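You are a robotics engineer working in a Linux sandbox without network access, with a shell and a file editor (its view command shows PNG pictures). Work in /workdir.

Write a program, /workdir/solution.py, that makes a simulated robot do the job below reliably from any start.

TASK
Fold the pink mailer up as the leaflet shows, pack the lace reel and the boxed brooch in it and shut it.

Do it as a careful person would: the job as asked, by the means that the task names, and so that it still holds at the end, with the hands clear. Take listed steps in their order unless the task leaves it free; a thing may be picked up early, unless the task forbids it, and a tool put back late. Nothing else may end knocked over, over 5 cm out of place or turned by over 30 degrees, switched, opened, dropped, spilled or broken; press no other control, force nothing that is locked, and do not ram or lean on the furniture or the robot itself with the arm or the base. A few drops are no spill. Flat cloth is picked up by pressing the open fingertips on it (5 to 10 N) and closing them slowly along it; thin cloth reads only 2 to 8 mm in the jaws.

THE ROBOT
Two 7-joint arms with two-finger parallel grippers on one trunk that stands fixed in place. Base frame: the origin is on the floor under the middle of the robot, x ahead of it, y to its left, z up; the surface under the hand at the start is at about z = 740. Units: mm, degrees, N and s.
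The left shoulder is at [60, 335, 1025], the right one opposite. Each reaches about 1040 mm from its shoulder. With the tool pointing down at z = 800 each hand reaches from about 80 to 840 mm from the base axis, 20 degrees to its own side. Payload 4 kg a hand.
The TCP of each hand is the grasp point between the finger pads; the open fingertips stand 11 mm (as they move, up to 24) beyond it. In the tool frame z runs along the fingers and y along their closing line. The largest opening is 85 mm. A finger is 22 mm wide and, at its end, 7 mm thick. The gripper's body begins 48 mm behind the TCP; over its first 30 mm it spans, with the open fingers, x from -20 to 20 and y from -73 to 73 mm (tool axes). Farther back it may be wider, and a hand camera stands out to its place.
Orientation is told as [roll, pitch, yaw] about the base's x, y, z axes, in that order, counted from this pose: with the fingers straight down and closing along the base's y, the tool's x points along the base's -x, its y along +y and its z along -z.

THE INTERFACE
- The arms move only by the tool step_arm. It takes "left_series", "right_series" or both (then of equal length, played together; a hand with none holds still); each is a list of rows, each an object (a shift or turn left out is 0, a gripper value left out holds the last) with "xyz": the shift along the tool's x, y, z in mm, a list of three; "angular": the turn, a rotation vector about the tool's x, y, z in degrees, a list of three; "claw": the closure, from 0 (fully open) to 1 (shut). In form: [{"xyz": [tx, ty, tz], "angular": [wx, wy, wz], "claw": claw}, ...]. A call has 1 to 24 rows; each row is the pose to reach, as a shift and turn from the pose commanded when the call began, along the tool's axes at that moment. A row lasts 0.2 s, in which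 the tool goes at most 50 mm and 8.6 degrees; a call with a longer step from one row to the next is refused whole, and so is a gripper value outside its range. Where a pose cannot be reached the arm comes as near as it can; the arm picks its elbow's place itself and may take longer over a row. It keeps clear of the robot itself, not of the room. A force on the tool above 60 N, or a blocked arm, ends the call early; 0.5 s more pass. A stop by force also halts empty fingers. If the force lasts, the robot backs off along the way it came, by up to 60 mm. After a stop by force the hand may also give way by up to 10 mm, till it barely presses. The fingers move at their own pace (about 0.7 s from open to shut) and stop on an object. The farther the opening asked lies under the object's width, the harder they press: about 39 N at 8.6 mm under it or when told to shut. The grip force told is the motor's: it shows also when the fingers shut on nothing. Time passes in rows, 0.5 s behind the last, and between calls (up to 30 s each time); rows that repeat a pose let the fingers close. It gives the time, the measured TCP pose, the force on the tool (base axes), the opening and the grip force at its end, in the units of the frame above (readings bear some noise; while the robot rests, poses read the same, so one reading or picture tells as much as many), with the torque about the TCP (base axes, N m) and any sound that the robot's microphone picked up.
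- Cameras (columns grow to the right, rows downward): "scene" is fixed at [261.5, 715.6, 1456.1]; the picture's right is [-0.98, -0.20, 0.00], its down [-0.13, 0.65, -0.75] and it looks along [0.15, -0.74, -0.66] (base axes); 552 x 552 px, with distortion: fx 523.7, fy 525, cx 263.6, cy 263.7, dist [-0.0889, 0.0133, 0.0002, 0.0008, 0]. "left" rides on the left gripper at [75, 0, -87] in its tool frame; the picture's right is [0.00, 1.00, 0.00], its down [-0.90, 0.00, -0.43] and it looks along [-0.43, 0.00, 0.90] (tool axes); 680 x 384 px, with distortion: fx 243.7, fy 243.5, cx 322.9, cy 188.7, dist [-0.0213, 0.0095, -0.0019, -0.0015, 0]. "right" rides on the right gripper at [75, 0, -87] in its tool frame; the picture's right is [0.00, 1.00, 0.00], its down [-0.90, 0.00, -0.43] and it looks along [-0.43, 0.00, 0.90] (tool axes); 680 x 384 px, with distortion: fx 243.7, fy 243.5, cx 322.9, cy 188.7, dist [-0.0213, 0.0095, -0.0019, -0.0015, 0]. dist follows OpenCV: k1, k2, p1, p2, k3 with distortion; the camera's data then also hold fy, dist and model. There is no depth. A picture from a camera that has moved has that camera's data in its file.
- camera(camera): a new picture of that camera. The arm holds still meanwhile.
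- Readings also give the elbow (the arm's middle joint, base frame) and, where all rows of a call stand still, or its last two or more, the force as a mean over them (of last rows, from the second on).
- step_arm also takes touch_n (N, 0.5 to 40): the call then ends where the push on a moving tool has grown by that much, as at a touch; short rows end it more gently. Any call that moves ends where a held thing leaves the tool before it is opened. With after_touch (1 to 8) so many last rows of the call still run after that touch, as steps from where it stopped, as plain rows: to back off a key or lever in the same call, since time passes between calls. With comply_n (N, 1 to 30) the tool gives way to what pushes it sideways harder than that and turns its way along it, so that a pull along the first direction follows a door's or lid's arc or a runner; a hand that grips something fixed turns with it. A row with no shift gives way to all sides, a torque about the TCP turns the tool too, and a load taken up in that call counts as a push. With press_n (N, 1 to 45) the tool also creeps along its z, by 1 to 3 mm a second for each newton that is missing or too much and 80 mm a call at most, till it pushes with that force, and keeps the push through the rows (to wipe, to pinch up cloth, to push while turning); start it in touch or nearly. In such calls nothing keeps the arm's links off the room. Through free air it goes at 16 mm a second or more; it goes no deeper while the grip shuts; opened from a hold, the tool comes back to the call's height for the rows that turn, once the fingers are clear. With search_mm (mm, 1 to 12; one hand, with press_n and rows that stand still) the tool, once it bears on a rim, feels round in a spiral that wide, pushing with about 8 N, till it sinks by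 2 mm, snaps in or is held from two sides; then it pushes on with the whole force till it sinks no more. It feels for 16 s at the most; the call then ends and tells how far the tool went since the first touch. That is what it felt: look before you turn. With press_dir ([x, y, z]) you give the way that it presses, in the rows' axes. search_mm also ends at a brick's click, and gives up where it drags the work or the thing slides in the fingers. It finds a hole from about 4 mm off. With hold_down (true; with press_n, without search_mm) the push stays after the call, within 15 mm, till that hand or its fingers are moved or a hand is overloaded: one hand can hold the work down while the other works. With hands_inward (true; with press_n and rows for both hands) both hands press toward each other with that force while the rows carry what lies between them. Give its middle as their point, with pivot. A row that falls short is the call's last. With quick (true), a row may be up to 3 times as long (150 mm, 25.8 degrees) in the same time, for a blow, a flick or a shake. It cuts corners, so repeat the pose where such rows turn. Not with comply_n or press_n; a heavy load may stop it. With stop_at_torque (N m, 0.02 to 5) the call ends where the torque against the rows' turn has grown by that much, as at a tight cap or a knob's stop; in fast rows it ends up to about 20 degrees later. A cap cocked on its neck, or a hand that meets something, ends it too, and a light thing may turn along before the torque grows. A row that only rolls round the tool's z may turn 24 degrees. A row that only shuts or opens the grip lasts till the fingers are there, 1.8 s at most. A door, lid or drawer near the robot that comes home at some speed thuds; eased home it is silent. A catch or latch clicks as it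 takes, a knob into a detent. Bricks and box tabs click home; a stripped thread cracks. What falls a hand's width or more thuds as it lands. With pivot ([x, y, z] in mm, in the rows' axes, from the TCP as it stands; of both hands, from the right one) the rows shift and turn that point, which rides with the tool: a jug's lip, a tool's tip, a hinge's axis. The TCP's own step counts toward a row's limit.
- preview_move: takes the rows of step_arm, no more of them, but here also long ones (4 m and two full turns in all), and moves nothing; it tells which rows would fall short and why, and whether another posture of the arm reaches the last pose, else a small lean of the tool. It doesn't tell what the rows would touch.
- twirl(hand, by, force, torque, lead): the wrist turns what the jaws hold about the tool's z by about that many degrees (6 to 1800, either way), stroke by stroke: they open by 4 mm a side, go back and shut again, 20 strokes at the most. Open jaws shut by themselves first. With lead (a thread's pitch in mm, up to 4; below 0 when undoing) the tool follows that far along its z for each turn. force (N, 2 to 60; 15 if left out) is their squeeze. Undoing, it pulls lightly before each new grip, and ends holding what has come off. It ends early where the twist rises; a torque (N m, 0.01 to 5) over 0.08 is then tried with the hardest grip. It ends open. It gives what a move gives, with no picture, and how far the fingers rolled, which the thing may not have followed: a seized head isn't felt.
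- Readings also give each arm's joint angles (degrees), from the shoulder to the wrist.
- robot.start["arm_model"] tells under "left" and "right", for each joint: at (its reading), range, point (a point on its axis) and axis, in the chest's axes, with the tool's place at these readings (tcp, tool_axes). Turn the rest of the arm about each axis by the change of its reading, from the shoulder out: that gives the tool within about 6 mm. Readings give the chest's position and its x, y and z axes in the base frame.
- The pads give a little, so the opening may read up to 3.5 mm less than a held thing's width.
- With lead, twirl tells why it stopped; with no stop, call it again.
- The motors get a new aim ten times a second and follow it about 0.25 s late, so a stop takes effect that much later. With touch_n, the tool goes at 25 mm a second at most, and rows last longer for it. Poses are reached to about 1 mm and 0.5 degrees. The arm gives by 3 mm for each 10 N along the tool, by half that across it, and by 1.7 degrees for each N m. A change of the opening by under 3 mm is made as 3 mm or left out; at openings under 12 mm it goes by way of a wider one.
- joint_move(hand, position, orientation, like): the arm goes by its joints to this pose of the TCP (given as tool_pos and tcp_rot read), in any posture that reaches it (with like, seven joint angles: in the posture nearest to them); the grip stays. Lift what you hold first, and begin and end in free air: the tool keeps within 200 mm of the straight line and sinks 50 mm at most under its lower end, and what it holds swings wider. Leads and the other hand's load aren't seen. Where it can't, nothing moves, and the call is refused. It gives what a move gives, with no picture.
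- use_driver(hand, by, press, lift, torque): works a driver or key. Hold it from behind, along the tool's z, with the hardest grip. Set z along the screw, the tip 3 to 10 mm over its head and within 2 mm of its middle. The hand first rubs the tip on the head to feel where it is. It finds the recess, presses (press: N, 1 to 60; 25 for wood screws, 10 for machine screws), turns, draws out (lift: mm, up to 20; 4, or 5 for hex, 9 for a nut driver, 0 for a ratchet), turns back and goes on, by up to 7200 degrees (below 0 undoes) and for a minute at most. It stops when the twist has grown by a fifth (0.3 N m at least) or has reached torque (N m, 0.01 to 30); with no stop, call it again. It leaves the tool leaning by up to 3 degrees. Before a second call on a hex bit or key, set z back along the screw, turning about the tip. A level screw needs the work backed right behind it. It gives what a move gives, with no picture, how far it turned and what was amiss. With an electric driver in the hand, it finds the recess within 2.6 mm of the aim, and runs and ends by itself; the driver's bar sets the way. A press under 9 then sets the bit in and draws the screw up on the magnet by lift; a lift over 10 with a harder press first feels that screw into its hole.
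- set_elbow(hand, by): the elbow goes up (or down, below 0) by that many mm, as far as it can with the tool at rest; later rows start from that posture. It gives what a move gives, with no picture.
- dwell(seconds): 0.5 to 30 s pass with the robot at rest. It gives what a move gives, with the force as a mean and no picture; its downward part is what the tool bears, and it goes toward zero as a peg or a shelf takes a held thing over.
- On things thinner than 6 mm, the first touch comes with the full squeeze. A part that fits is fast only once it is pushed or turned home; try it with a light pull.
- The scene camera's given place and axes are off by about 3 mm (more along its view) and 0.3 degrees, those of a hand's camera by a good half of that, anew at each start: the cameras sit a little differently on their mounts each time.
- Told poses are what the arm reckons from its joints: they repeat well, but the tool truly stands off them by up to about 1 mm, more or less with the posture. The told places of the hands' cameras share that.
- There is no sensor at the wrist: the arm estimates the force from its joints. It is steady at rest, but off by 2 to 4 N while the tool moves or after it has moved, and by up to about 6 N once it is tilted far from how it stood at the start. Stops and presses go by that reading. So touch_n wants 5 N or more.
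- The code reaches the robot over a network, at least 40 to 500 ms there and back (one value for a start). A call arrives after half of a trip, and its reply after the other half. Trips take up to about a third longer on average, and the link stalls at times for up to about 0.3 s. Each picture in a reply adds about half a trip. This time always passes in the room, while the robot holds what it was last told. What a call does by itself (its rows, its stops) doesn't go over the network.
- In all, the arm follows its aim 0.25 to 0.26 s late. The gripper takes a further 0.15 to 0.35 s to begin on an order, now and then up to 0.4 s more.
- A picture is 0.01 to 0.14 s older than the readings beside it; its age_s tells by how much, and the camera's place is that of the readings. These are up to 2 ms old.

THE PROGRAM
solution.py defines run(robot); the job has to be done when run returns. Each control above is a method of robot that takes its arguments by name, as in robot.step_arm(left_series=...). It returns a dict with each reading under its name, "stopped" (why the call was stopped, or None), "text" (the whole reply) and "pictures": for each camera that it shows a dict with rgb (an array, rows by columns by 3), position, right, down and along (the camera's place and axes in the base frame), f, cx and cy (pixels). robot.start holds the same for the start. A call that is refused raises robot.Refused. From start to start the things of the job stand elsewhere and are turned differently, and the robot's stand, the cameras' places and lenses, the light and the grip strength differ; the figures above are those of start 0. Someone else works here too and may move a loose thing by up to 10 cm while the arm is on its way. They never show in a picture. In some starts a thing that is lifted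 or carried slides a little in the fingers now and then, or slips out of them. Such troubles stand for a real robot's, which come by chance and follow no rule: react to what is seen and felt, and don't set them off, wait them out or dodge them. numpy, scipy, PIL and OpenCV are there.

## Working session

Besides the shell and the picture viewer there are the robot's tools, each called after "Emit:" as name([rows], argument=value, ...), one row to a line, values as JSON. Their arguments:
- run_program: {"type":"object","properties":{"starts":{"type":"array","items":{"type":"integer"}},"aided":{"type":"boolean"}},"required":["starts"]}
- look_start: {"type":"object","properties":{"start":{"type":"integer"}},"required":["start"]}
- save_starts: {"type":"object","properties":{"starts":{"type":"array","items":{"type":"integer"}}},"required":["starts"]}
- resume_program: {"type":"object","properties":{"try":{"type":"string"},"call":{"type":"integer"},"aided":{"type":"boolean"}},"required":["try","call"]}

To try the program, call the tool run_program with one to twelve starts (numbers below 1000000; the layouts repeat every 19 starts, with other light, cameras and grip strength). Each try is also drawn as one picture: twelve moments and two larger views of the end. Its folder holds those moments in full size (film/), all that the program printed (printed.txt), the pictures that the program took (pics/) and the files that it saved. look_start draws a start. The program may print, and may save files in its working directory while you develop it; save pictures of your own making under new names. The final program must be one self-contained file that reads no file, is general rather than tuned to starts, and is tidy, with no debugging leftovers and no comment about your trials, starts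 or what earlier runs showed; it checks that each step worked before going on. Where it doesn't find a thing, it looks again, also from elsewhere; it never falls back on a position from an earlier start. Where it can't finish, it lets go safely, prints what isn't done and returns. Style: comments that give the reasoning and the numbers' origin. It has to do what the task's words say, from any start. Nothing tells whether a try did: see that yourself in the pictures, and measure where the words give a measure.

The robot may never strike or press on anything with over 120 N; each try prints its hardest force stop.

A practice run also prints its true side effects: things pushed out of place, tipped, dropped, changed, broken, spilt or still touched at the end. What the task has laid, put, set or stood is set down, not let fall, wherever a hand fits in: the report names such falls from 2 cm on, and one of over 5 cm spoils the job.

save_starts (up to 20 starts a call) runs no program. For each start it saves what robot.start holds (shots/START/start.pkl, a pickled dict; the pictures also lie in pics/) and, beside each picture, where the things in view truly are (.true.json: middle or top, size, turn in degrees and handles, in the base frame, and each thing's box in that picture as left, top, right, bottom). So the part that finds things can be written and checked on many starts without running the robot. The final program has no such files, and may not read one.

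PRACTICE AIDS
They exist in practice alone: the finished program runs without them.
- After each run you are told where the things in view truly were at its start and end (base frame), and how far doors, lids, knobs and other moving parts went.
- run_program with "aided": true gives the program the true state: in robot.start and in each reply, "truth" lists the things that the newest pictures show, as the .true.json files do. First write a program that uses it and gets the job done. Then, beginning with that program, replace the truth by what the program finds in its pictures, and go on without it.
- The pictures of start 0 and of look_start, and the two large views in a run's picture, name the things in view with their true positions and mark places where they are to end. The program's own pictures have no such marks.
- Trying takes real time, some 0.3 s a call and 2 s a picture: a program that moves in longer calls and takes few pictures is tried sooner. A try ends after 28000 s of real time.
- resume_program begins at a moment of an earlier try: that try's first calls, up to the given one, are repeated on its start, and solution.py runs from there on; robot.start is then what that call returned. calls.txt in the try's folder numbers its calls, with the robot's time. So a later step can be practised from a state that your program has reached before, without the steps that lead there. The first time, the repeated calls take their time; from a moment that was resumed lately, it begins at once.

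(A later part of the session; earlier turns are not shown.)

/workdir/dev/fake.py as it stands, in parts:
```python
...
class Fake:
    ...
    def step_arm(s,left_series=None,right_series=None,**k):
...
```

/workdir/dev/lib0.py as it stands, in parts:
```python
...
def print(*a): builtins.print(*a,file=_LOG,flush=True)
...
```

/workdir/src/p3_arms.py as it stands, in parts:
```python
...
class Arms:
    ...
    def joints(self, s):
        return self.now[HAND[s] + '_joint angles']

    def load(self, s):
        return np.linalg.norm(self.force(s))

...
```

```bash
cd /workdir && python - <<'E'
import pickle,numpy as np
for r in ('059_start4','059_start11','057_start0'):
    J=pickle.load(open('runs/%s/joints.pkl'%r,'rb'))
    print(r,[ (n,round(o['left_finger_force']),round(o['right_finger_force'])) for n,_,_,o in J if n in (36,39,52,87,135,145,155,164,165,166)], J[0][3]['chest position'], J[0][3]['chest axes'])
J=pickle.load(open('runs/059_start4/joints.pkl','rb'))
for n,name,kw,o in J:
    if n in (39,48,49,50,51,52,57,59,60): print(n,o['left_tool_pos'],o['left_tcp_rot'],o['left_force'],o['left_ft_torque'],o['left_finger_gap'])
J=pickle.load(open('runs/059_start11/joints.pkl','rb'))
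for n,name,kw,o in J:
    if n in (39,48,49,50,51,52): print(n,o['right_tool_pos'],o['right_tcp_rot'],o['right_force'],o['right_ft_torque'],o['right_finger_gap'])
for r,ns in (('059_start4',range(154,170)),('059_start11',range(134,150))):
  for n,name,kw,o in pickle.load(open('runs/%s/joints.pkl'%r,'rb')):
    if n in ns: print(n,o['left_force'],o['left_ft_torque'],o['left_finger_gap'],o['right_force'])
E
```

```text
059_start4 [(36, 16, 17), (39, 16, 17), (52, 16, 11), (87, 16, 16), (135, 15, 0), (155, 20, 16), (164, 20, 16), (165, 21, 17), (166, 21, 17)] [-0.0, -0.1, 1024.6] [[1.0, 0.0, 0.0], [0.0, 1.0, 0.0], [0.0, 0.0, 1.0]]
059_start11 [(36, 33, 35), (39, 32, 35), (52, 30, 35), (87, 34, 1), (135, 40, 35), (145, 40, 32), (155, 29, 32)] [0.0, -0.2, 1024.8] [[1.0, 0.0, 0.0], [0.0, 1.0, 0.0], [0.0, 0.0, 1.0]]Traceback (most recent call last):
  File "<stdin>", line 3, in <module>
FileNotFoundError: [Errno 2] No such file or directory: 'runs/057_start0/joints.pkl'
```

```bash
cd /workdir && cp solution.py /tmp/sol_dev059.py && cat > solution.py <<'E'
def run(robot):
    row=[{'claw':1.0}]*4
    o=robot.step_arm(left_series=row,right_series=row)
    print(o['left_finger_force'],o['right_finger_force'],o['left_finger_gap'],o['time'])
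E
head -5 runs/059_start4/calls.txt | cut -c1-300
```

```text
1 2.4 s step_arm
2 14.5 s joint_move
3 28.3 s joint_move
4 28.7 s camera
5 29.3 s camera
```

Emit:
run_program(starts=[1,2,3,5,6,7,8,9,10,12], aided=true)

```text
start 1: the program ran to its end; ended at 2 s after 1 calls; force stops 0; side effects: none; picture: runs/060_start1/film.png
truly, at the start (base frame, mm): pink mailer middle [472.0, 30.0, 741.0], turned -93.0 degrees; lace reel middle [445.0, 295.0, 749.0], turned -7.0 degrees; pink mailer inside top [476.0, 30.0, 743.0], turned -93.0 degrees; boxed brooch middle [456.0, -354.0, 749.0], turned 83.0 degrees; pink mailer left inner wall middle [482.0, 214.0, 741.0], turned to -0.0 degrees (shut 90.0, open 0.0); pink mailer left wall top middle [480.0, 180.0, 741.0], turned to -0.0 degrees (shut 90.0, open 0.0); pink mailer right inner wall middle [462.0, -153.0, 741.0], turned to -0.0 degrees (shut 90.0, open 0.0); pink mailer right wall top middle [464.0, -120.0, 741.0], turned to -0.0 degrees (shut 90.0, open 0.0); pink mailer left back ear middle [559.0, 128.0, 741.0], turned to 0.0 degrees (shut 90.0, open 0.0); pink mailer left outer wall middle [478.0, 145.0, 741.0], turned to -0.0 degrees (shut 90.0, open 0.0); pink mailer right outer wall middle [466.0, -85.0, 741.0], turned to -0.0 degrees (shut 90.0, open 0.0); pink mailer right back ear middle [548.0, -77.0, 741.0], turned to 0.0 degrees (shut 90.0, open 0.0); pink mailer left lid wing middle [641.0, 116.0, 741.0], turned to 0.0 degrees (shut 90.0, open 0.0); pink mailer right lid wing middle [631.0, -74.0, 741.0], turned to 0.0 degrees (shut 90.0, open 0.0); pink mailer left front ear middle [396.0, 137.0, 741.0], turned to -0.0 degrees (shut 90.0, open 0.0); pink mailer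 right front ear middle [385.0, -68.0, 741.0], turned to -0.0 degrees (shut 90.0, open 0.0)
truly, at the end (base frame, mm): pink mailer middle [472.0, 30.0, 741.0], turned -93.0 degrees; lace reel middle [445.0, 295.0, 749.0], turned -7.0 degrees; pink mailer inside top [476.0, 30.0, 743.0], turned -93.0 degrees; boxed brooch middle [456.0, -354.0, 749.0], turned 83.0 degrees; pink mailer left inner wall middle [482.0, 214.0, 741.0], turned to -0.0 degrees (shut 90.0, open 0.0); pink mailer left wall top middle [480.0, 180.0, 741.0], turned to -0.0 degrees (shut 90.0, open 0.0); pink mailer right inner wall middle [462.0, -153.0, 741.0], turned to -0.0 degrees (shut 90.0, open 0.0); pink mailer right wall top middle [464.0, -120.0, 741.0], turned to -0.0 degrees (shut 90.0, open 0.0); pink mailer left back ear middle [559.0, 128.0, 741.0], turned to 0.0 degrees (shut 90.0, open 0.0); pink mailer left outer wall middle [478.0, 145.0, 741.0], turned to -0.0 degrees (shut 90.0, open 0.0); pink mailer right outer wall middle [466.0, -85.0, 741.0], turned to -0.0 degrees (shut 90.0, open 0.0); pink mailer right back ear middle [548.0, -77.0, 741.0], turned to 0.0 degrees (shut 90.0, open 0.0); pink mailer left lid wing middle [641.0, 116.0, 741.0], turned to 0.0 degrees (shut 90.0, open 0.0); pink mailer left front ear middle [396.0, 137.0, 741.0], turned to -0.0 degrees (shut 90.0, open 0.0); pink mailer right lid wing middle [631.0, -74.0, 741.0], turned to 0.0 degrees (shut 90.0, open 0.0); pink mailer right front ear middle [385.0, -68.0, 741.0], turned to -0.0 degrees (shut 90.0, open 0.0)
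truly, parts that move: pink mailer left inner wall turns from 90 (shut) to 0 (open) degrees: -0 at the start, -0 to -0 on the way, -0 at the end; pink mailer left wall top turns from 90 (shut) to 0 (open) degrees: -0 at the start, -0 to -0 on the way, -0 at the end; pink mailer right inner wall turns from 90 (shut) to 0 (open) degrees: -0 at the start, -0 to -0 on the way, -0 at the end; pink mailer right wall top turns from 90 (shut) to 0 (open) degrees: -0 at the start, -0 to -0 on the way, -0 at the end; pink mailer left back ear turns from 90 (shut) to 0 (open) degrees: 0 at the start, 0 to 0 on the way, 0 at the end; pink mailer left outer wall turns from 90 (shut) to 0 (open) degrees: -0 at the start, -0 to -0 on the way, -0 at the end; pink mailer right outer wall turns from 90 (shut) to 0 (open) degrees: -0 at the start, -0 to -0 on the way, -0 at the end; pink mailer right back ear turns from 90 (shut) to 0 (open) degrees: 0 at the start, 0 to 0 on the way, 0 at the end
19.7 27.8 0.0 2.2

start 2: the program ran to its end; ended at 3 s after 1 calls; force stops 0; side effects: none; picture: runs/060_start2/film.png
truly, at the start (base frame, mm): pink mailer middle [392.0, 73.0, 741.0], turned -138.0 degrees; lace reel middle [313.0, 259.0, 749.0], turned 170.0 degrees; pink mailer inside top [395.0, 70.0, 743.0], turned -138.0 degrees; boxed brooch middle [352.0, -366.0, 749.0], turned -66.0 degrees; pink mailer left inner wall middle [528.0, 197.0, 741.0], turned to -0.0 degrees (shut 90.0, open 0.0); pink mailer tuck flap middle [556.0, -106.0, 741.0], turned to -0.0 degrees (shut 90.0, open 0.0); pink mailer left wall top middle [503.0, 174.0, 741.0], turned to -0.0 degrees (shut 90.0, open 0.0); pink mailer right lid wing middle [433.0, -113.0,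 741.0], turned to 0.0 degrees (shut 90.0, open 0.0); pink mailer lid middle [503.0, -49.0, 741.0], turned to -0.0 degrees (shut 90.0, open 0.0); pink mailer left front ear middle [413.0, 202.0, 741.0], turned to -0.0 degrees (shut 90.0, open 0.0); pink mailer left outer wall middle [477.0, 150.0, 741.0], turned to -0.0 degrees (shut 90.0, open 0.0); mailer leaflet middle [737.0, -5.0, 873.0], turned -94.0 degrees; pink mailer left lid wing middle [573.0, 16.0, 741.0], turned to 0.0 degrees (shut 90.0, open 0.0); pink mailer back wall middle [449.0, 11.0, 741.0], turned to -0.0 degrees (shut 90.0, open 0.0); pink mailer right back ear middle [372.0, -57.0, 741.0], turned to 0.0 degrees (shut 90.0, open 0.0); pink mailer left back ear middle [523.0, 82.0, 741.0], turned to 0.0 degrees (shut 90.0, open 0.0)
truly, at the end (base frame, mm): pink mailer middle [392.0, 73.0, 741.0], turned -138.0 degrees; lace reel middle [313.0, 259.0, 749.0], turned 170.0 degrees; pink mailer inside top [395.0, 70.0, 743.0], turned -138.0 degrees; boxed brooch middle [352.0, -366.0, 749.0], turned -66.0 degrees; pink mailer left inner wall middle [528.0, 197.0, 741.0], turned to -0.0 degrees (shut 90.0, open 0.0); pink mailer tuck flap middle [556.0, -106.0, 741.0], turned to -0.0 degrees (shut 90.0, open 0.0); pink mailer left wall top middle [503.0, 174.0, 741.0], turned to -0.0 degrees (shut 90.0, open 0.0); pink mailer right lid wing middle [433.0, -113.0, 741.0], turned to 0.0 degrees (shut 90.0, open 0.0); pink mailer lid middle [503.0, -49.0, 741.0], turned to -0.0 degrees (shut 90.0, open 0.0); pink mailer left front ear middle [413.0, 202.0, 741.0], turned to -0.0 degrees (shut 90.0, open 0.0); pink mailer left outer wall middle [477.0, 150.0, 741.0], turned to -0.0 degrees (shut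 90.0, open 0.0); mailer leaflet middle [737.0, -5.0, 873.0], turned -94.0 degrees; pink mailer left lid wing middle [573.0, 16.0, 741.0], turned to 0.0 degrees (shut 90.0, open 0.0); pink mailer back wall middle [449.0, 11.0, 741.0], turned to -0.0 degrees (shut 90.0, open 0.0); pink mailer right back ear middle [372.0, -57.0, 741.0], turned to 0.0 degrees (shut 90.0, open 0.0); pink mailer left back ear middle [523.0, 82.0, 741.0], turned to 0.0 degrees (shut 90.0, open 0.0)
truly, parts that move: pink mailer left inner wall turns from 90 (shut) to 0 (open) degrees: -0 at the start, -0 to -0 on the way, -0 at the end; pink mailer tuck flap turns from 90 (shut) to 0 (open) degrees: -0 at the start, -0 to -0 on the way, -0 at the end; pink mailer left wall top turns from 90 (shut) to 0 (open) degrees: -0 at the start, -0 to -0 on the way, -0 at the end; pink mailer right lid wing turns from 90 (shut) to 0 (open) degrees: 0 at the start, 0 to 0 on the way, 0 at the end; pink mailer lid turns from 90 (shut) to 0 (open) degrees: -0 at the start, -0 to -0 on the way, -0 at the end; pink mailer left front ear turns from 90 (shut) to 0 (open) degrees: -0 at the start, -0 to -0 on the way, -0 at the end; pink mailer left outer wall turns from 90 (shut) to 0 (open) degrees: -0 at the start, -0 to -0 on the way, -0 at the end; pink mailer left lid wing turns from 90 (shut) to 0 (open) degrees: 0 at the start, 0 to 0 on the way, 0 at the end
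29.6 28.5 0.0 2.5

start 3: the program ran to its end; ended at 2 s after 1 calls; force stops 0; side effects: none; picture: runs/060_start3/film.png
truly, at the start (base frame, mm): pink mailer middle [433.0, 31.0, 741.0], turned -94.0 degrees; lace reel middle [435.0, 324.0, 749.0], turned 53.0 degrees; pink mailer inside top [437.0, 30.0, 743.0], turned -94.0 degrees; boxed brooch middle [514.0, -252.0, 749.0], turned -164.0 degrees; pink mailer left inner wall middle [446.0, 214.0, 741.0], turned to -0.0 degrees (shut 90.0, open 0.0); pink mailer left wall top middle [444.0, 180.0, 741.0], turned to -0.0 degrees (shut 90.0, open 0.0); pink mailer right wall top middle [422.0, -119.0, 741.0], turned to -0.0 degrees (shut 90.0, open 0.0); pink mailer left back ear middle [522.0, 127.0, 741.0], turned to 0.0 degrees (shut 90.0, open 0.0); pink mailer left outer wall middle [441.0, 145.0, 741.0], turned to -0.0 degrees (shut 90.0, open 0.0); pink mailer right inner wall middle [419.0, -153.0, 741.0], turned to -0.0 degrees (shut 90.0, open 0.0); pink mailer right outer wall middle [424.0, -84.0, 741.0], turned to -0.0 degrees (shut 90.0, open 0.0); pink mailer right back ear middle [507.0, -78.0, 741.0], turned to 0.0 degrees (shut 90.0, open 0.0); pink mailer right front ear middle [344.0, -66.0, 741.0], turned to -0.0 degrees (shut 90.0, open 0.0); pink mailer left lid wing middle [604.0, 113.0, 741.0], turned to 0.0 degrees (shut 90.0, open 0.0); pink mailer left front ear middle [359.0, 139.0, 741.0], turned to -0.0 degrees (shut 90.0, open 0.0); pink mailer right lid wing middle [590.0, -76.0, 741.0], turned to 0.0 degrees (shut 90.0, open 0.0)
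truly, at the end (base frame, mm): pink mailer middle [433.0, 31.0, 741.0], turned -94.0 degrees; lace reel middle [435.0, 324.0, 749.0], turned 53.0 degrees; pink mailer inside top [437.0, 30.0, 743.0], turned -94.0 degrees; boxed brooch middle [514.0, -252.0, 749.0], turned -164.0 degrees; pink mailer left inner wall middle [446.0, 214.0, 741.0], turned to -0.0 degrees (shut 90.0, open 0.0); pink mailer left wall top middle [444.0, 180.0, 741.0], turned to -0.0 degrees (shut 90.0, open 0.0); pink mailer right wall top middle [422.0, -119.0, 741.0], turned to -0.0 degrees (shut 90.0, open 0.0); pink mailer left back ear middle [522.0, 127.0, 741.0], turned to 0.0 degrees (shut 90.0, open 0.0); pink mailer left outer wall middle [441.0, 145.0, 741.0], turned to -0.0 degrees (shut 90.0, open 0.0); pink mailer right inner wall middle [419.0, -153.0, 741.0], turned to -0.0 degrees (shut 90.0, open 0.0); pink mailer right outer wall middle [424.0, -84.0, 741.0], turned to -0.0 degrees (shut 90.0, open 0.0); pink mailer right back ear middle [507.0, -78.0, 741.0], turned to 0.0 degrees (shut 90.0, open 0.0); pink mailer right front ear middle [344.0, -66.0, 741.0], turned to -0.0 degrees (shut 90.0, open 0.0); pink mailer left lid wing middle [604.0, 113.0, 741.0], turned to 0.0 degrees (shut 90.0, open 0.0); pink mailer left front ear middle [359.0, 139.0, 741.0], turned to -0.0 degrees (shut 90.0, open 0.0); pink mailer right lid wing middle [590.0, -76.0, 741.0], turned to 0.0 degrees (shut 90.0, open 0.0)
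truly, parts that move: pink mailer left inner wall turns from 90 (shut) to 0 (open) degrees: -0 at the start, -0 to -0 on the way, -0 at the end; pink mailer left wall top turns from 90 (shut) to 0 (open) degrees: -0 at the start, -0 to -0 on the way, -0 at the end; pink mailer right wall top turns from 90 (shut) to 0 (open) degrees: -0 at the start, -0 to -0 on the way, -0 at the end; pink mailer left back ear turns from 90 (shut) to 0 (open) degrees: 0 at the start, 0 to 0 on the way, 0 at the end; pink mailer left outer wall turns from 90 (shut) to 0 (open) degrees: -0 at the start, -0 to -0 on the way, -0 at the end; pink mailer right inner wall turns from 90 (shut) to 0 (open) degrees: -0 at the start, -0 to -0 on the way, -0 at the end; pink mailer right outer wall turns from 90 (shut) to 0 (open) degrees: -0 at the start, -0 to -0 on the way, -0 at the end; pink mailer right back ear turns from 90 (shut) to 0 (open) degrees: 0 at the start, 0 to 0 on the way, 0 at the end
18.3 19.2 0.0 2.4

start 5: the program ran to its end; ended at 2 s after 1 calls; force stops 0; side effects: none; picture: runs/060_start5/film.png
truly, at the start (base frame, mm): pink mailer middle [477.0, -24.0, 741.0], turned -52.0 degrees; lace reel middle [390.0, 309.0, 749.0], turned 139.0 degrees; pink mailer inside top [480.0, -21.0, 743.0], turned -52.0 degrees; boxed brooch middle [442.0, -300.0, 749.0], turned -93.0 degrees; pink mailer right front ear middle [476.0, -155.0, 741.0], turned to -0.0 degrees (shut 90.0, open 0.0); pink mailer left lid wing middle [547.0, 153.0, 741.0], turned to 0.0 degrees (shut 90.0, open 0.0); pink mailer right wall top middle [569.0, -141.0, 741.0], turned to -0.0 degrees (shut 90.0, open 0.0); pink mailer right inner wall middle [590.0, -168.0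, 741.0], turned to -0.0 degrees (shut 90.0, open 0.0); pink mailer right outer wall middle [548.0, -114.0, 741.0], turned to -0.0 degrees (shut 90.0, open 0.0); pink mailer left back ear middle [477.0, 107.0, 741.0], turned to 0.0 degrees (shut 90.0, open 0.0); pink mailer lid middle [606.0, 78.0, 741.0], turned to -0.0 degrees (shut 90.0, open 0.0); pink mailer front wall middle [412.0, -75.0, 741.0], turned to 0.0 degrees (shut 90.0, open 0.0); pink mailer back wall middle [542.0, 28.0, 741.0], turned to -0.0 degrees (shut 90.0, open 0.0); pink mailer left outer wall middle [406.0, 67.0, 741.0], turned to -0.0 degrees (shut 90.0, open 0.0); pink mailer left wall top middle [384.0, 94.0, 741.0], turned to -0.0 degrees (shut 90.0, open 0.0); pink mailer tuck flap middle [667.0, 126.0, 741.0], turned to -0.0 degrees (shut 90.0, open 0.0)
truly, at the end (base frame, mm): pink mailer middle [477.0, -24.0, 741.0], turned -52.0 degrees; lace reel middle [390.0, 309.0, 749.0], turned 139.0 degrees; pink mailer inside top [480.0, -21.0, 743.0], turned -52.0 degrees; boxed brooch middle [442.0, -300.0, 749.0], turned -93.0 degrees; pink mailer right front ear middle [476.0, -155.0, 741.0], turned to -0.0 degrees (shut 90.0, open 0.0); pink mailer left lid wing middle [547.0, 153.0, 741.0], turned to 0.0 degrees (shut 90.0, open 0.0); pink mailer right wall top middle [569.0, -141.0, 741.0], turned to -0.0 degrees (shut 90.0, open 0.0); pink mailer right inner wall middle [590.0, -168.0, 741.0], turned to -0.0 degrees (shut 90.0, open 0.0); pink mailer right outer wall middle [548.0, -114.0, 741.0], turned to -0.0 degrees (shut 90.0, open 0.0); pink mailer left back ear middle [477.0, 107.0, 741.0], turned to 0.0 degrees (shut 90.0, open 0.0); pink mailer lid middle [606.0, 78.0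, 741.0], turned to -0.0 degrees (shut 90.0, open 0.0); pink mailer front wall middle [412.0, -75.0, 741.0], turned to 0.0 degrees (shut 90.0, open 0.0); pink mailer back wall middle [542.0, 28.0, 741.0], turned to -0.0 degrees (shut 90.0, open 0.0); pink mailer left outer wall middle [406.0, 67.0, 741.0], turned to -0.0 degrees (shut 90.0, open 0.0); pink mailer left wall top middle [384.0, 94.0, 741.0], turned to -0.0 degrees (shut 90.0, open 0.0); pink mailer tuck flap middle [667.0, 126.0, 741.0], turned to -0.0 degrees (shut 90.0, open 0.0)
truly, parts that move: pink mailer right front ear turns from 90 (shut) to 0 (open) degrees: -0 at the start, -0 to -0 on the way, -0 at the end; pink mailer left lid wing turns from 90 (shut) to 0 (open) degrees: 0 at the start, 0 to 0 on the way, 0 at the end; pink mailer right wall top turns from 90 (shut) to 0 (open) degrees: -0 at the start, -0 to -0 on the way, -0 at the end; pink mailer right inner wall turns from 90 (shut) to 0 (open) degrees: -0 at the start, -0 to -0 on the way, -0 at the end; pink mailer right outer wall turns from 90 (shut) to 0 (open) degrees: -0 at the start, -0 to -0 on the way, -0 at the end; pink mailer left back ear turns from 90 (shut) to 0 (open) degrees: 0 at the start, 0 to 0 on the way, 0 at the end; pink mailer lid turns from 90 (shut) to 0 (open) degrees: -0 at the start, -0 to -0 on the way, -0 at the end; pink mailer front wall turns from 90 (shut) to 0 (open) degrees: 0 at the start, 0 to 0 on the way, 0 at the end
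19.3 21.3 0.0 2.3

start 6: the program ran to its end; ended at 3 s after 1 calls; force stops 0; side effects: none; picture: runs/060_start6/film.png
truly, at the start (base frame, mm): pink mailer middle [518.0, -63.0, 741.0], turned -108.0 degrees; lace reel middle [492.0, 275.0, 749.0], turned 93.0 degrees; pink mailer inside top [522.0, -64.0, 743.0], turned -108.0 degrees; boxed brooch middle [463.0, -378.0, 749.0], turned -89.0 degrees; pink mailer right inner wall middle [462.0, -238.0, 741.0], turned to -0.0 degrees (shut 90.0, open 0.0); pink mailer right wall top middle [472.0, -206.0, 741.0], turned to -0.0 degrees (shut 90.0, open 0.0); pink mailer right outer wall middle [483.0, -173.0, 741.0], turned to -0.0 degrees (shut 90.0, open 0.0); pink mailer right back ear middle [564.0, -186.0, 741.0], turned to 0.0 degrees (shut 90.0, open 0.0); pink mailer right front ear middle [409.0, -136.0, 741.0], turned to -0.0 degrees (shut 90.0, open 0.0); pink mailer right lid wing middle [645.0, -204.0, 741.0], turned to 0.0 degrees (shut 90.0, open 0.0); pink mailer left front ear middle [473.0, 59.0, 741.0], turned to -0.0 degrees (shut 90.0, open 0.0); pink mailer back wall middle [598.0, -89.0, 741.0], turned to -0.0 degrees (shut 90.0, open 0.0); pink mailer left wall top middle [565.0, 79.0, 741.0], turned to -0.0 degrees (shut 90.0, open 0.0); pink mailer left outer wall middle [554.0, 46.0, 741.0], turned to -0.0 degrees (shut 90.0, open 0.0); pink mailer left inner wall middle [575.0, 112.0, 741.0], turned to -0.0 degrees (shut 90.0, open 0.0); pink mailer front wall middle [440.0, -38.0, 741.0], turned to 0.0 degrees (shut 90.0, open 0.0)
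truly, at the end (base frame, mm): pink mailer middle [518.0, -63.0, 741.0], turned -108.0 degrees; lace reel middle [492.0, 275.0, 749.0], turned 93.0 degrees; pink mailer inside top [522.0, -64.0, 743.0], turned -108.0 degrees; boxed brooch middle [463.0, -378.0, 749.0], turned -89.0 degrees; pink mailer right inner wall middle [462.0, -238.0, 741.0], turned to -0.0 degrees (shut 90.0, open 0.0); pink mailer right wall top middle [472.0, -206.0, 741.0], turned to -0.0 degrees (shut 90.0, open 0.0); pink mailer right outer wall middle [483.0, -173.0, 741.0], turned to -0.0 degrees (shut 90.0, open 0.0); pink mailer right back ear middle [564.0, -186.0, 741.0], turned to 0.0 degrees (shut 90.0, open 0.0); pink mailer right front ear middle [409.0, -136.0, 741.0], turned to -0.0 degrees (shut 90.0, open 0.0); pink mailer right lid wing middle [645.0, -204.0, 741.0], turned to 0.0 degrees (shut 90.0, open 0.0); pink mailer left front ear middle [473.0, 59.0, 741.0], turned to -0.0 degrees (shut 90.0, open 0.0); pink mailer back wall middle [598.0, -89.0, 741.0], turned to -0.0 degrees (shut 90.0, open 0.0); pink mailer left wall top middle [565.0, 79.0, 741.0], turned to -0.0 degrees (shut 90.0, open 0.0); pink mailer left outer wall middle [554.0, 46.0, 741.0], turned to -0.0 degrees (shut 90.0, open 0.0); pink mailer left inner wall middle [575.0, 112.0, 741.0], turned to -0.0 degrees (shut 90.0, open 0.0); pink mailer front wall middle [440.0, -38.0, 741.0], turned to 0.0 degrees (shut 90.0, open 0.0)
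truly, parts that move: pink mailer right inner wall turns from 90 (shut) to 0 (open) degrees: -0 at the start, -0 to -0 on the way, -0 at the end; pink mailer right wall top turns from 90 (shut) to 0 (open) degrees: -0 at the start, -0 to -0 on the way, -0 at the end; pink mailer right outer wall turns from 90 (shut) to 0 (open) degrees: -0 at the start, -0 to -0 on the way, -0 at the end; pink mailer right back ear turns from 90 (shut) to 0 (open) degrees: 0 at the start, 0 to 0 on the way, 0 at the end; pink mailer right front ear turns from 90 (shut) to 0 (open) degrees: -0 at the start, -0 to -0 on the way, -0 at the end; pink mailer right lid wing turns from 90 (shut) to 0 (open) degrees: 0 at the start, 0 to 0 on the way, 0 at the end; pink mailer left front ear turns from 90 (shut) to 0 (open) degrees: -0 at the start, -0 to -0 on the way, -0 at the end; pink mailer back wall turns from 90 (shut) to 0 (open) degrees: -0 at the start, -0 to -0 on the way, -0 at the end
30.1 20.6 0.0 2.5

start 7: the program ran to its end; ended at 2 s after 1 calls; force stops 0; side effects: none; picture: runs/060_start7/film.png
truly, at the start (base frame, mm): pink mailer middle [546.0, -148.0, 741.0], turned 36.0 degrees; lace reel middle [450.0, 214.0, 749.0], turned 71.0 degrees; pink mailer inside top [544.0, -145.0, 743.0], turned 36.0 degrees; boxed brooch middle [515.0, -442.0, 749.0], turned 169.0 degrees; pink mailer left front ear middle [512.0, -274.0, 741.0], turned to -0.0 degrees (shut 90.0, open 0.0); pink mailer left inner wall middle [398.0, -257.0, 741.0], turned to -0.0 degrees (shut 90.0, open 0.0); pink mailer tuck flap middle [402.0, 47.0, 741.0], turned to -0.0 degrees (shut 90.0, open 0.0); pink mailer right lid wing middle [525.0, 41.0, 741.0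], turned to 0.0 degrees (shut 90.0, open 0.0); pink mailer left wall top middle [425.0, -237.0, 741.0], turned to -0.0 degrees (shut 90.0, open 0.0); pink mailer lid middle [448.0, -15.0, 741.0], turned to -0.0 degrees (shut 90.0, open 0.0); pink mailer left outer wall middle [454.0, -216.0, 741.0], turned to -0.0 degrees (shut 90.0, open 0.0); pink mailer right back ear middle [580.0, -21.0, 741.0], turned to 0.0 degrees (shut 90.0, open 0.0); pink mailer back wall middle [497.0, -81.0, 741.0], turned to -0.0 degrees (shut 90.0, open 0.0); pink mailer left lid wing middle [372.0, -72.0, 741.0], turned to 0.0 degrees (shut 90.0, open 0.0); pink mailer front wall middle [595.0, -214.0, 741.0], turned to 0.0 degrees (shut 90.0, open 0.0); pink mailer left back ear middle [415.0, -143.0, 741.0], turned to 0.0 degrees (shut 90.0, open 0.0)
truly, at the end (base frame, mm): pink mailer middle [546.0, -148.0, 741.0], turned 36.0 degrees; lace reel middle [450.0, 214.0, 749.0], turned 71.0 degrees; pink mailer inside top [544.0, -145.0, 743.0], turned 36.0 degrees; boxed brooch middle [515.0, -442.0, 749.0], turned 169.0 degrees; pink mailer left front ear middle [512.0, -274.0, 741.0], turned to -0.0 degrees (shut 90.0, open 0.0); pink mailer left inner wall middle [398.0, -257.0, 741.0], turned to -0.0 degrees (shut 90.0, open 0.0); pink mailer tuck flap middle [402.0, 47.0, 741.0], turned to -0.0 degrees (shut 90.0, open 0.0); pink mailer left wall top middle [425.0, -237.0, 741.0], turned to -0.0 degrees (shut 90.0, open 0.0); pink mailer right lid wing middle [525.0, 41.0, 741.0], turned to 0.0 degrees (shut 90.0, open 0.0); pink mailer lid middle [448.0, -15.0, 741.0], turned to -0.0 degrees (shut 90.0, open 0.0); pink mailer left outer wall middle [454.0, -216.0, 741.0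], turned to -0.0 degrees (shut 90.0, open 0.0); pink mailer right back ear middle [580.0, -21.0, 741.0], turned to 0.0 degrees (shut 90.0, open 0.0); pink mailer back wall middle [497.0, -81.0, 741.0], turned to -0.0 degrees (shut 90.0, open 0.0); pink mailer left lid wing middle [372.0, -72.0, 741.0], turned to 0.0 degrees (shut 90.0, open 0.0); pink mailer front wall middle [595.0, -214.0, 741.0], turned to 0.0 degrees (shut 90.0, open 0.0); pink mailer left back ear middle [415.0, -143.0, 741.0], turned to 0.0 degrees (shut 90.0, open 0.0)
truly, parts that move: pink mailer left front ear turns from 90 (shut) to 0 (open) degrees: -0 at the start, -0 to -0 on the way, -0 at the end; pink mailer left inner wall turns from 90 (shut) to 0 (open) degrees: -0 at the start, -0 to -0 on the way, -0 at the end; pink mailer tuck flap turns from 90 (shut) to 0 (open) degrees: -0 at the start, -0 to -0 on the way, -0 at the end; pink mailer right lid wing turns from 90 (shut) to 0 (open) degrees: 0 at the start, 0 to 0 on the way, 0 at the end; pink mailer left wall top turns from 90 (shut) to 0 (open) degrees: -0 at the start, -0 to -0 on the way, -0 at the end; pink mailer lid turns from 90 (shut) to 0 (open) degrees: -0 at the start, -0 to -0 on the way, -0 at the end; pink mailer left outer wall turns from 90 (shut) to 0 (open) degrees: -0 at the start, -0 to -0 on the way, -0 at the end; pink mailer right back ear turns from 90 (shut) to 0 (open) degrees: 0 at the start, 0 to 0 on the way, 0 at the end
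25.4 24.7 0.0 2.4

start 8: the program ran to its end; ended at 2 s after 1 calls; force stops 0; side effects: none; picture: runs/060_start8/film.png
truly, at the start (base frame, mm): pink mailer middle [473.0, -64.0, 741.0], turned -147.0 degrees; lace reel middle [383.0, 232.0, 749.0], turned -86.0 degrees; pink mailer inside top [476.0, -68.0, 743.0], turned -147.0 degrees; boxed brooch middle [447.0, -428.0, 749.0], turned -137.0 degrees; pink mailer left front ear middle [515.0, 60.0, 741.0], turned to -0.0 degrees (shut 90.0, open 0.0); pink mailer right lid wing middle [482.0, -254.0, 741.0], turned to 0.0 degrees (shut 90.0, open 0.0); pink mailer tuck flap middle [604.0, -268.0, 741.0], turned to -0.0 degrees (shut 90.0, open 0.0); pink mailer left wall top middle [599.0, 17.0, 741.0], turned to -0.0 degrees (shut 90.0, open 0.0); pink mailer left inner wall middle [628.0, 35.0, 741.0], turned to -0.0 degrees (shut 90.0, open 0.0); pink mailer left outer wall middle [570.0, -2.0, 741.0], turned to -0.0 degrees (shut 90.0, open 0.0); pink mailer lid middle [562.0, -203.0, 741.0], turned to -0.0 degrees (shut 90.0, open 0.0); pink mailer front wall middle [429.0, 5.0, 741.0], turned to 0.0 degrees (shut 90.0, open 0.0); pink mailer right back ear middle [431.0, -188.0, 741.0], turned to 0.0 degrees (shut 90.0, open 0.0); pink mailer back wall middle [518.0, -134.0, 741.0], turned to -0.0 degrees (shut 90.0, open 0.0); pink mailer left back ear middle [604.0, -77.0, 741.0], turned to 0.0 degrees (shut 90.0, open 0.0); pink mailer left lid wing middle [642.0, -151.0, 741.0], turned to 0.0 degrees (shut 90.0, open 0.0)
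truly, at the end (base frame, mm): pink mailer middle [473.0, -64.0, 741.0], turned -147.0 degrees; lace reel middle [383.0, 232.0, 749.0], turned -86.0 degrees; pink mailer inside top [476.0, -68.0, 743.0], turned -147.0 degrees; boxed brooch middle [447.0, -428.0, 749.0], turned -137.0 degrees; pink mailer left front ear middle [515.0, 60.0, 741.0], turned to -0.0 degrees (shut 90.0, open 0.0); pink mailer right lid wing middle [482.0, -254.0, 741.0], turned to 0.0 degrees (shut 90.0, open 0.0); pink mailer tuck flap middle [604.0, -268.0, 741.0], turned to -0.0 degrees (shut 90.0, open 0.0); pink mailer left wall top middle [599.0, 17.0, 741.0], turned to -0.0 degrees (shut 90.0, open 0.0); pink mailer left inner wall middle [628.0, 35.0, 741.0], turned to -0.0 degrees (shut 90.0, open 0.0); pink mailer left outer wall middle [570.0, -2.0, 741.0], turned to -0.0 degrees (shut 90.0, open 0.0); pink mailer lid middle [562.0, -203.0, 741.0], turned to -0.0 degrees (shut 90.0, open 0.0); pink mailer front wall middle [429.0, 5.0, 741.0], turned to 0.0 degrees (shut 90.0, open 0.0); pink mailer right back ear middle [431.0, -188.0, 741.0], turned to 0.0 degrees (shut 90.0, open 0.0); pink mailer back wall middle [518.0, -134.0, 741.0], turned to -0.0 degrees (shut 90.0, open 0.0); pink mailer left back ear middle [604.0, -77.0, 741.0], turned to 0.0 degrees (shut 90.0, open 0.0); pink mailer left lid wing middle [642.0, -151.0, 741.0], turned to 0.0 degrees (shut 90.0, open 0.0)
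truly, parts that move: pink mailer left front ear turns from 90 (shut) to 0 (open) degrees: -0 at the start, -0 to -0 on the way, -0 at the end; pink mailer right lid wing turns from 90 (shut) to 0 (open) degrees: 0 at the start, 0 to 0 on the way, 0 at the end; pink mailer tuck flap turns from 90 (shut) to 0 (open) degrees: -0 at the start, -0 to -0 on the way, -0 at the end; pink mailer left wall top turns from 90 (shut) to 0 (open) degrees: -0 at the start, -0 to -0 on the way, -0 at the end; pink mailer left inner wall turns from 90 (shut) to 0 (open) degrees: -0 at the start, -0 to -0 on the way, -0 at the end; pink mailer left outer wall turns from 90 (shut) to 0 (open) degrees: -0 at the start, -0 to -0 on the way, -0 at the end; pink mailer lid turns from 90 (shut) to 0 (open) degrees: -0 at the start, -0 to -0 on the way, -0 at the end; pink mailer front wall turns from 90 (shut) to 0 (open) degrees: 0 at the start, 0 to 0 on the way, 0 at the end
25.9 25.8 0.0 2.2

start 9: the program ran to its end; ended at 2 s after 1 calls; force stops 0; side effects: none; picture: runs/060_start9/film.png
truly, at the start (base frame, mm): pink mailer middle [370.0, -171.0, 741.0], turned -86.0 degrees; lace reel middle [332.0, 230.0, 749.0], turned -20.0 degrees; pink mailer inside top [374.0, -171.0, 743.0], turned -86.0 degrees; boxed brooch middle [375.0, -455.0, 749.0], turned -81.0 degrees; pink mailer left inner wall middle [357.0, 12.0, 741.0], turned to -0.0 degrees (shut 90.0, open 0.0); pink mailer left wall top middle [360.0, -22.0, 741.0], turned to -0.0 degrees (shut 90.0, open 0.0); pink mailer left outer wall middle [362.0, -57.0, 741.0], turned to -0.0 degrees (shut 90.0, open 0.0); cream t-shirt middle [643.0, -740.0, 772.0], its own corners (two of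 the hem, then the upper outer ends) [[564.0, -745.0, 741.0], [636.0, -736.0, 741.0], [693.0, -839.0, 741.0], [589.0, -664.0, 741.0]], the middle of its top edge [727.0, -763.0, 745.0], 21% lying open; pink mailer right inner wall middle [383.0, -355.0, 741.0], turned to -0.0 degrees (shut 90.0, open 0.0); pink mailer left back ear middle [444.0, -63.0, 741.0], turned to 0.0 degrees (shut 90.0, open 0.0); pink mailer left front ear middle [282.0, -75.0, 741.0], turned to -0.0 degrees (shut 90.0, open 0.0); pink mailer right wall top middle [381.0, -321.0, 741.0], turned to -0.0 degrees (shut 90.0, open 0.0); pink mailer left lid wing middle [527.0, -65.0, 741.0], turned to 0.0 degrees (shut 90.0, open 0.0); pink mailer right back ear middle [459.0, -268.0, 741.0], turned to 0.0 degrees (shut 90.0, open 0.0); pink mailer right lid wing middle [541.0, -254.0, 741.0], turned to 0.0 degrees (shut 90.0, open 0.0); pink mailer right outer wall middle [379.0, -286.0, 741.0], turned to -0.0 degrees (shut 90.0, open 0.0)
truly, at the end (base frame, mm): pink mailer middle [370.0, -171.0, 741.0], turned -86.0 degrees; lace reel middle [332.0, 230.0, 749.0], turned -20.0 degrees; pink mailer inside top [374.0, -171.0, 743.0], turned -86.0 degrees; boxed brooch middle [375.0, -455.0, 749.0], turned -81.0 degrees; pink mailer left inner wall middle [357.0, 12.0, 741.0], turned to -0.0 degrees (shut 90.0, open 0.0); pink mailer left wall top middle [360.0, -22.0, 741.0], turned to -0.0 degrees (shut 90.0, open 0.0); pink mailer left outer wall middle [362.0, -57.0, 741.0], turned to -0.0 degrees (shut 90.0, open 0.0); cream t-shirt middle [643.0, -740.0, 772.0], its own corners (two of the hem, then the upper outer ends) [[564.0, -745.0, 741.0], [636.0, -736.0, 741.0], [693.0, -839.0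, 741.0], [589.0, -664.0, 741.0]], the middle of its top edge [727.0, -763.0, 745.0], 21% lying open; pink mailer right inner wall middle [383.0, -355.0, 741.0], turned to -0.0 degrees (shut 90.0, open 0.0); pink mailer left back ear middle [444.0, -63.0, 741.0], turned to 0.0 degrees (shut 90.0, open 0.0); pink mailer left front ear middle [282.0, -75.0, 741.0], turned to -0.0 degrees (shut 90.0, open 0.0); pink mailer right wall top middle [381.0, -321.0, 741.0], turned to -0.0 degrees (shut 90.0, open 0.0); pink mailer left lid wing middle [527.0, -65.0, 741.0], turned to 0.0 degrees (shut 90.0, open 0.0); pink mailer right back ear middle [459.0, -268.0, 741.0], turned to 0.0 degrees (shut 90.0, open 0.0); pink mailer right lid wing middle [541.0, -254.0, 741.0], turned to 0.0 degrees (shut 90.0, open 0.0); pink mailer right outer wall middle [379.0, -286.0, 741.0], turned to -0.0 degrees (shut 90.0, open 0.0)
truly, parts that move: pink mailer left inner wall turns from 90 (shut) to 0 (open) degrees: -0 at the start, -0 to -0 on the way, -0 at the end; pink mailer left wall top turns from 90 (shut) to 0 (open) degrees: -0 at the start, -0 to -0 on the way, -0 at the end; pink mailer left outer wall turns from 90 (shut) to 0 (open) degrees: -0 at the start, -0 to -0 on the way, -0 at the end; pink mailer right inner wall turns from 90 (shut) to 0 (open) degrees: -0 at the start, -0 to -0 on the way, -0 at the end; pink mailer left back ear turns from 90 (shut) to 0 (open) degrees: 0 at the start, 0 to 0 on the way, 0 at the end; pink mailer left front ear turns from 90 (shut) to 0 (open) degrees: -0 at the start, -0 to -0 on the way, -0 at the end; pink mailer right wall top turns from 90 (shut) to 0 (open) degrees: -0 at the start, -0 to -0 on the way, -0 at the end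; pink mailer left lid wing turns from 90 (shut) to 0 (open) degrees: 0 at the start, 0 to 0 on the way, 0 at the end
30.2 29.3 0.0 2.4

start 10: the program ran to its end; ended at 2 s after 1 calls; force stops 0; side effects: none; picture: runs/060_start10/film.png
truly, at the start (base frame, mm): pink mailer middle [441.0, -13.0, 741.0], turned -85.0 degrees; lace reel middle [442.0, 272.0, 749.0], turned -13.0 degrees; pink mailer inside top [445.0, -12.0, 743.0], turned -85.0 degrees; boxed brooch middle [518.0, -357.0, 749.0], turned 141.0 degrees; pink mailer left back ear middle [514.0, 96.0, 741.0], turned to 0.0 degrees (shut 90.0, open 0.0); pink mailer left wall top middle [428.0, 136.0, 741.0], turned to -0.0 degrees (shut 90.0, open 0.0); pink mailer left inner wall middle [425.0, 170.0, 741.0], turned to -0.0 degrees (shut 90.0, open 0.0); pink mailer left lid wing middle [597.0, 96.0, 741.0], turned to 0.0 degrees (shut 90.0, open 0.0); pink mailer left outer wall middle [431.0, 102.0, 741.0], turned to -0.0 degrees (shut 90.0, open 0.0); pink mailer back wall middle [524.0, -6.0, 741.0], turned to -0.0 degrees (shut 90.0, open 0.0); pink mailer lid middle [605.0, 2.0, 741.0], turned to -0.0 degrees (shut 90.0, open 0.0); pink mailer left front ear middle [351.0, 82.0, 741.0], turned to -0.0 degrees (shut 90.0, open 0.0); pink mailer right inner wall middle [457.0, -196.0, 741.0], turned to -0.0 degrees (shut 90.0, open 0.0); pink mailer right wall top middle [455.0, -162.0, 741.0], turned to -0.0 degrees (shut 90.0, open 0.0); pink mailer tuck flap middle [683.0, 8.0, 741.0], turned to -0.0 degrees (shut 90.0, open 0.0); pink mailer right outer wall middle [451.0, -127.0, 741.0], turned to -0.0 degrees (shut 90.0, open 0.0)
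truly, at the end (base frame, mm): pink mailer middle [441.0, -13.0, 741.0], turned -85.0 degrees; lace reel middle [442.0, 272.0, 749.0], turned -13.0 degrees; pink mailer inside top [445.0, -12.0, 743.0], turned -85.0 degrees; boxed brooch middle [518.0, -357.0, 749.0], turned 141.0 degrees; pink mailer left back ear middle [514.0, 96.0, 741.0], turned to 0.0 degrees (shut 90.0, open 0.0); pink mailer left wall top middle [428.0, 136.0, 741.0], turned to -0.0 degrees (shut 90.0, open 0.0); pink mailer left lid wing middle [597.0, 96.0, 741.0], turned to 0.0 degrees (shut 90.0, open 0.0); pink mailer left inner wall middle [425.0, 170.0, 741.0], turned to -0.0 degrees (shut 90.0, open 0.0); pink mailer left outer wall middle [431.0, 102.0, 741.0], turned to -0.0 degrees (shut 90.0, open 0.0); pink mailer back wall middle [524.0, -6.0, 741.0], turned to -0.0 degrees (shut 90.0, open 0.0); pink mailer lid middle [605.0, 2.0, 741.0], turned to -0.0 degrees (shut 90.0, open 0.0); pink mailer left front ear middle [351.0, 82.0, 741.0], turned to -0.0 degrees (shut 90.0, open 0.0); pink mailer right inner wall middle [457.0, -196.0, 741.0], turned to -0.0 degrees (shut 90.0, open 0.0); pink mailer right wall top middle [455.0, -162.0, 741.0], turned to -0.0 degrees (shut 90.0, open 0.0); pink mailer tuck flap middle [683.0, 8.0, 741.0], turned to -0.0 degrees (shut 90.0, open 0.0); pink mailer right outer wall middle [451.0, -127.0, 741.0], turned to -0.0 degrees (shut 90.0, open 0.0)
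truly, parts that move: pink mailer left back ear turns from 90 (shut) to 0 (open) degrees: 0 at the start, 0 to 0 on the way, 0 at the end; pink mailer left wall top turns from 90 (shut) to 0 (open) degrees: -0 at the start, -0 to -0 on the way, -0 at the end; pink mailer left inner wall turns from 90 (shut) to 0 (open) degrees: -0 at the start, -0 to -0 on the way, -0 at the end; pink mailer left lid wing turns from 90 (shut) to 0 (open) degrees: 0 at the start, 0 to 0 on the way, 0 at the end; pink mailer left outer wall turns from 90 (shut) to 0 (open) degrees: -0 at the start, -0 to -0 on the way, -0 at the end; pink mailer back wall turns from 90 (shut) to 0 (open) degrees: -0 at the start, -0 to -0 on the way, -0 at the end; pink mailer lid turns from 90 (shut) to 0 (open) degrees: -0 at the start, -0 to -0 on the way, -0 at the end; pink mailer left front ear turns from 90 (shut) to 0 (open) degrees: -0 at the start, -0 to -0 on the way, -0 at the end
25.1 28.3 0.0 2.4

start 12: the program ran to its end; ended at 2 s after 1 calls; force stops 0; side effects: none; picture: runs/060_start12/film.png
truly, at the start (base frame, mm): pink mailer middle [390.0, -80.0, 741.0], turned -104.0 degrees; lace reel middle [410.0, 203.0, 749.0], turned -142.0 degrees; pink mailer inside top [394.0, -81.0, 743.0], turned -104.0 degrees; boxed brooch middle [384.0, -476.0, 749.0], turned -106.0 degrees; pink mailer left back ear middle [494.0, 0.0, 741.0], turned to 0.0 degrees (shut 90.0, open 0.0); pink mailer left lid wing middle [572.0, -28.0, 741.0], turned to 0.0 degrees (shut 90.0, open 0.0); pink mailer left wall top middle [426.0, 65.0, 741.0], turned to -0.0 degrees (shut 90.0, open 0.0); pink mailer left outer wall middle [418.0, 32.0, 741.0], turned to -0.0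 degrees (shut 90.0, open 0.0); pink mailer left inner wall middle [434.0, 98.0, 741.0], turned to -0.0 degrees (shut 90.0, open 0.0); pink mailer back wall middle [470.0, -100.0, 741.0], turned to -0.0 degrees (shut 90.0, open 0.0); pink mailer lid middle [549.0, -120.0, 741.0], turned to -0.0 degrees (shut 90.0, open 0.0); pink mailer right lid wing middle [526.0, -212.0, 741.0], turned to 0.0 degrees (shut 90.0, open 0.0); pink mailer right inner wall middle [345.0, -258.0, 741.0], turned to -0.0 degrees (shut 90.0, open 0.0); pink mailer right back ear middle [444.0, -199.0, 741.0], turned to 0.0 degrees (shut 90.0, open 0.0); pink mailer tuck flap middle [625.0, -139.0, 741.0], turned to -0.0 degrees (shut 90.0, open 0.0); pink mailer right wall top middle [353.0, -225.0, 741.0], turned to -0.0 degrees (shut 90.0, open 0.0)
truly, at the end (base frame, mm): pink mailer middle [390.0, -80.0, 741.0], turned -104.0 degrees; lace reel middle [410.0, 203.0, 749.0], turned -142.0 degrees; pink mailer inside top [394.0, -81.0, 743.0], turned -104.0 degrees; boxed brooch middle [384.0, -476.0, 749.0], turned -106.0 degrees; pink mailer left back ear middle [494.0, 0.0, 741.0], turned to 0.0 degrees (shut 90.0, open 0.0); pink mailer left lid wing middle [572.0, -28.0, 741.0], turned to 0.0 degrees (shut 90.0, open 0.0); pink mailer left wall top middle [426.0, 65.0, 741.0], turned to -0.0 degrees (shut 90.0, open 0.0); pink mailer left outer wall middle [418.0, 32.0, 741.0], turned to -0.0 degrees (shut 90.0, open 0.0); pink mailer left inner wall middle [434.0, 98.0, 741.0], turned to -0.0 degrees (shut 90.0, open 0.0); pink mailer back wall middle [470.0, -100.0, 741.0], turned to -0.0 degrees (shut 90.0, open 0.0); pink mailer lid middle [549.0, -120.0, 741.0], turned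 to -0.0 degrees (shut 90.0, open 0.0); pink mailer right lid wing middle [526.0, -212.0, 741.0], turned to 0.0 degrees (shut 90.0, open 0.0); pink mailer right inner wall middle [345.0, -258.0, 741.0], turned to -0.0 degrees (shut 90.0, open 0.0); pink mailer right back ear middle [444.0, -199.0, 741.0], turned to 0.0 degrees (shut 90.0, open 0.0); pink mailer tuck flap middle [625.0, -139.0, 741.0], turned to -0.0 degrees (shut 90.0, open 0.0); pink mailer right wall top middle [353.0, -225.0, 741.0], turned to -0.0 degrees (shut 90.0, open 0.0)
truly, parts that move: pink mailer left back ear turns from 90 (shut) to 0 (open) degrees: 0 at the start, 0 to 0 on the way, 0 at the end; pink mailer left lid wing turns from 90 (shut) to 0 (open) degrees: 0 at the start, 0 to 0 on the way, 0 at the end; pink mailer left wall top turns from 90 (shut) to 0 (open) degrees: -0 at the start, -0 to -0 on the way, -0 at the end; pink mailer left outer wall turns from 90 (shut) to 0 (open) degrees: -0 at the start, -0 to -0 on the way, -0 at the end; pink mailer left inner wall turns from 90 (shut) to 0 (open) degrees: -0 at the start, -0 to -0 on the way, -0 at the end; pink mailer back wall turns from 90 (shut) to 0 (open) degrees: -0 at the start, -0 to -0 on the way, -0 at the end; pink mailer lid turns from 90 (shut) to 0 (open) degrees: -0 at the start, -0 to -0 on the way, -0 at the end; pink mailer right lid wing turns from 90 (shut) to 0 (open) degrees: 0 at the start, 0 to 0 on the way, 0 at the end
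24.4 17.9 0.0 2.2
```

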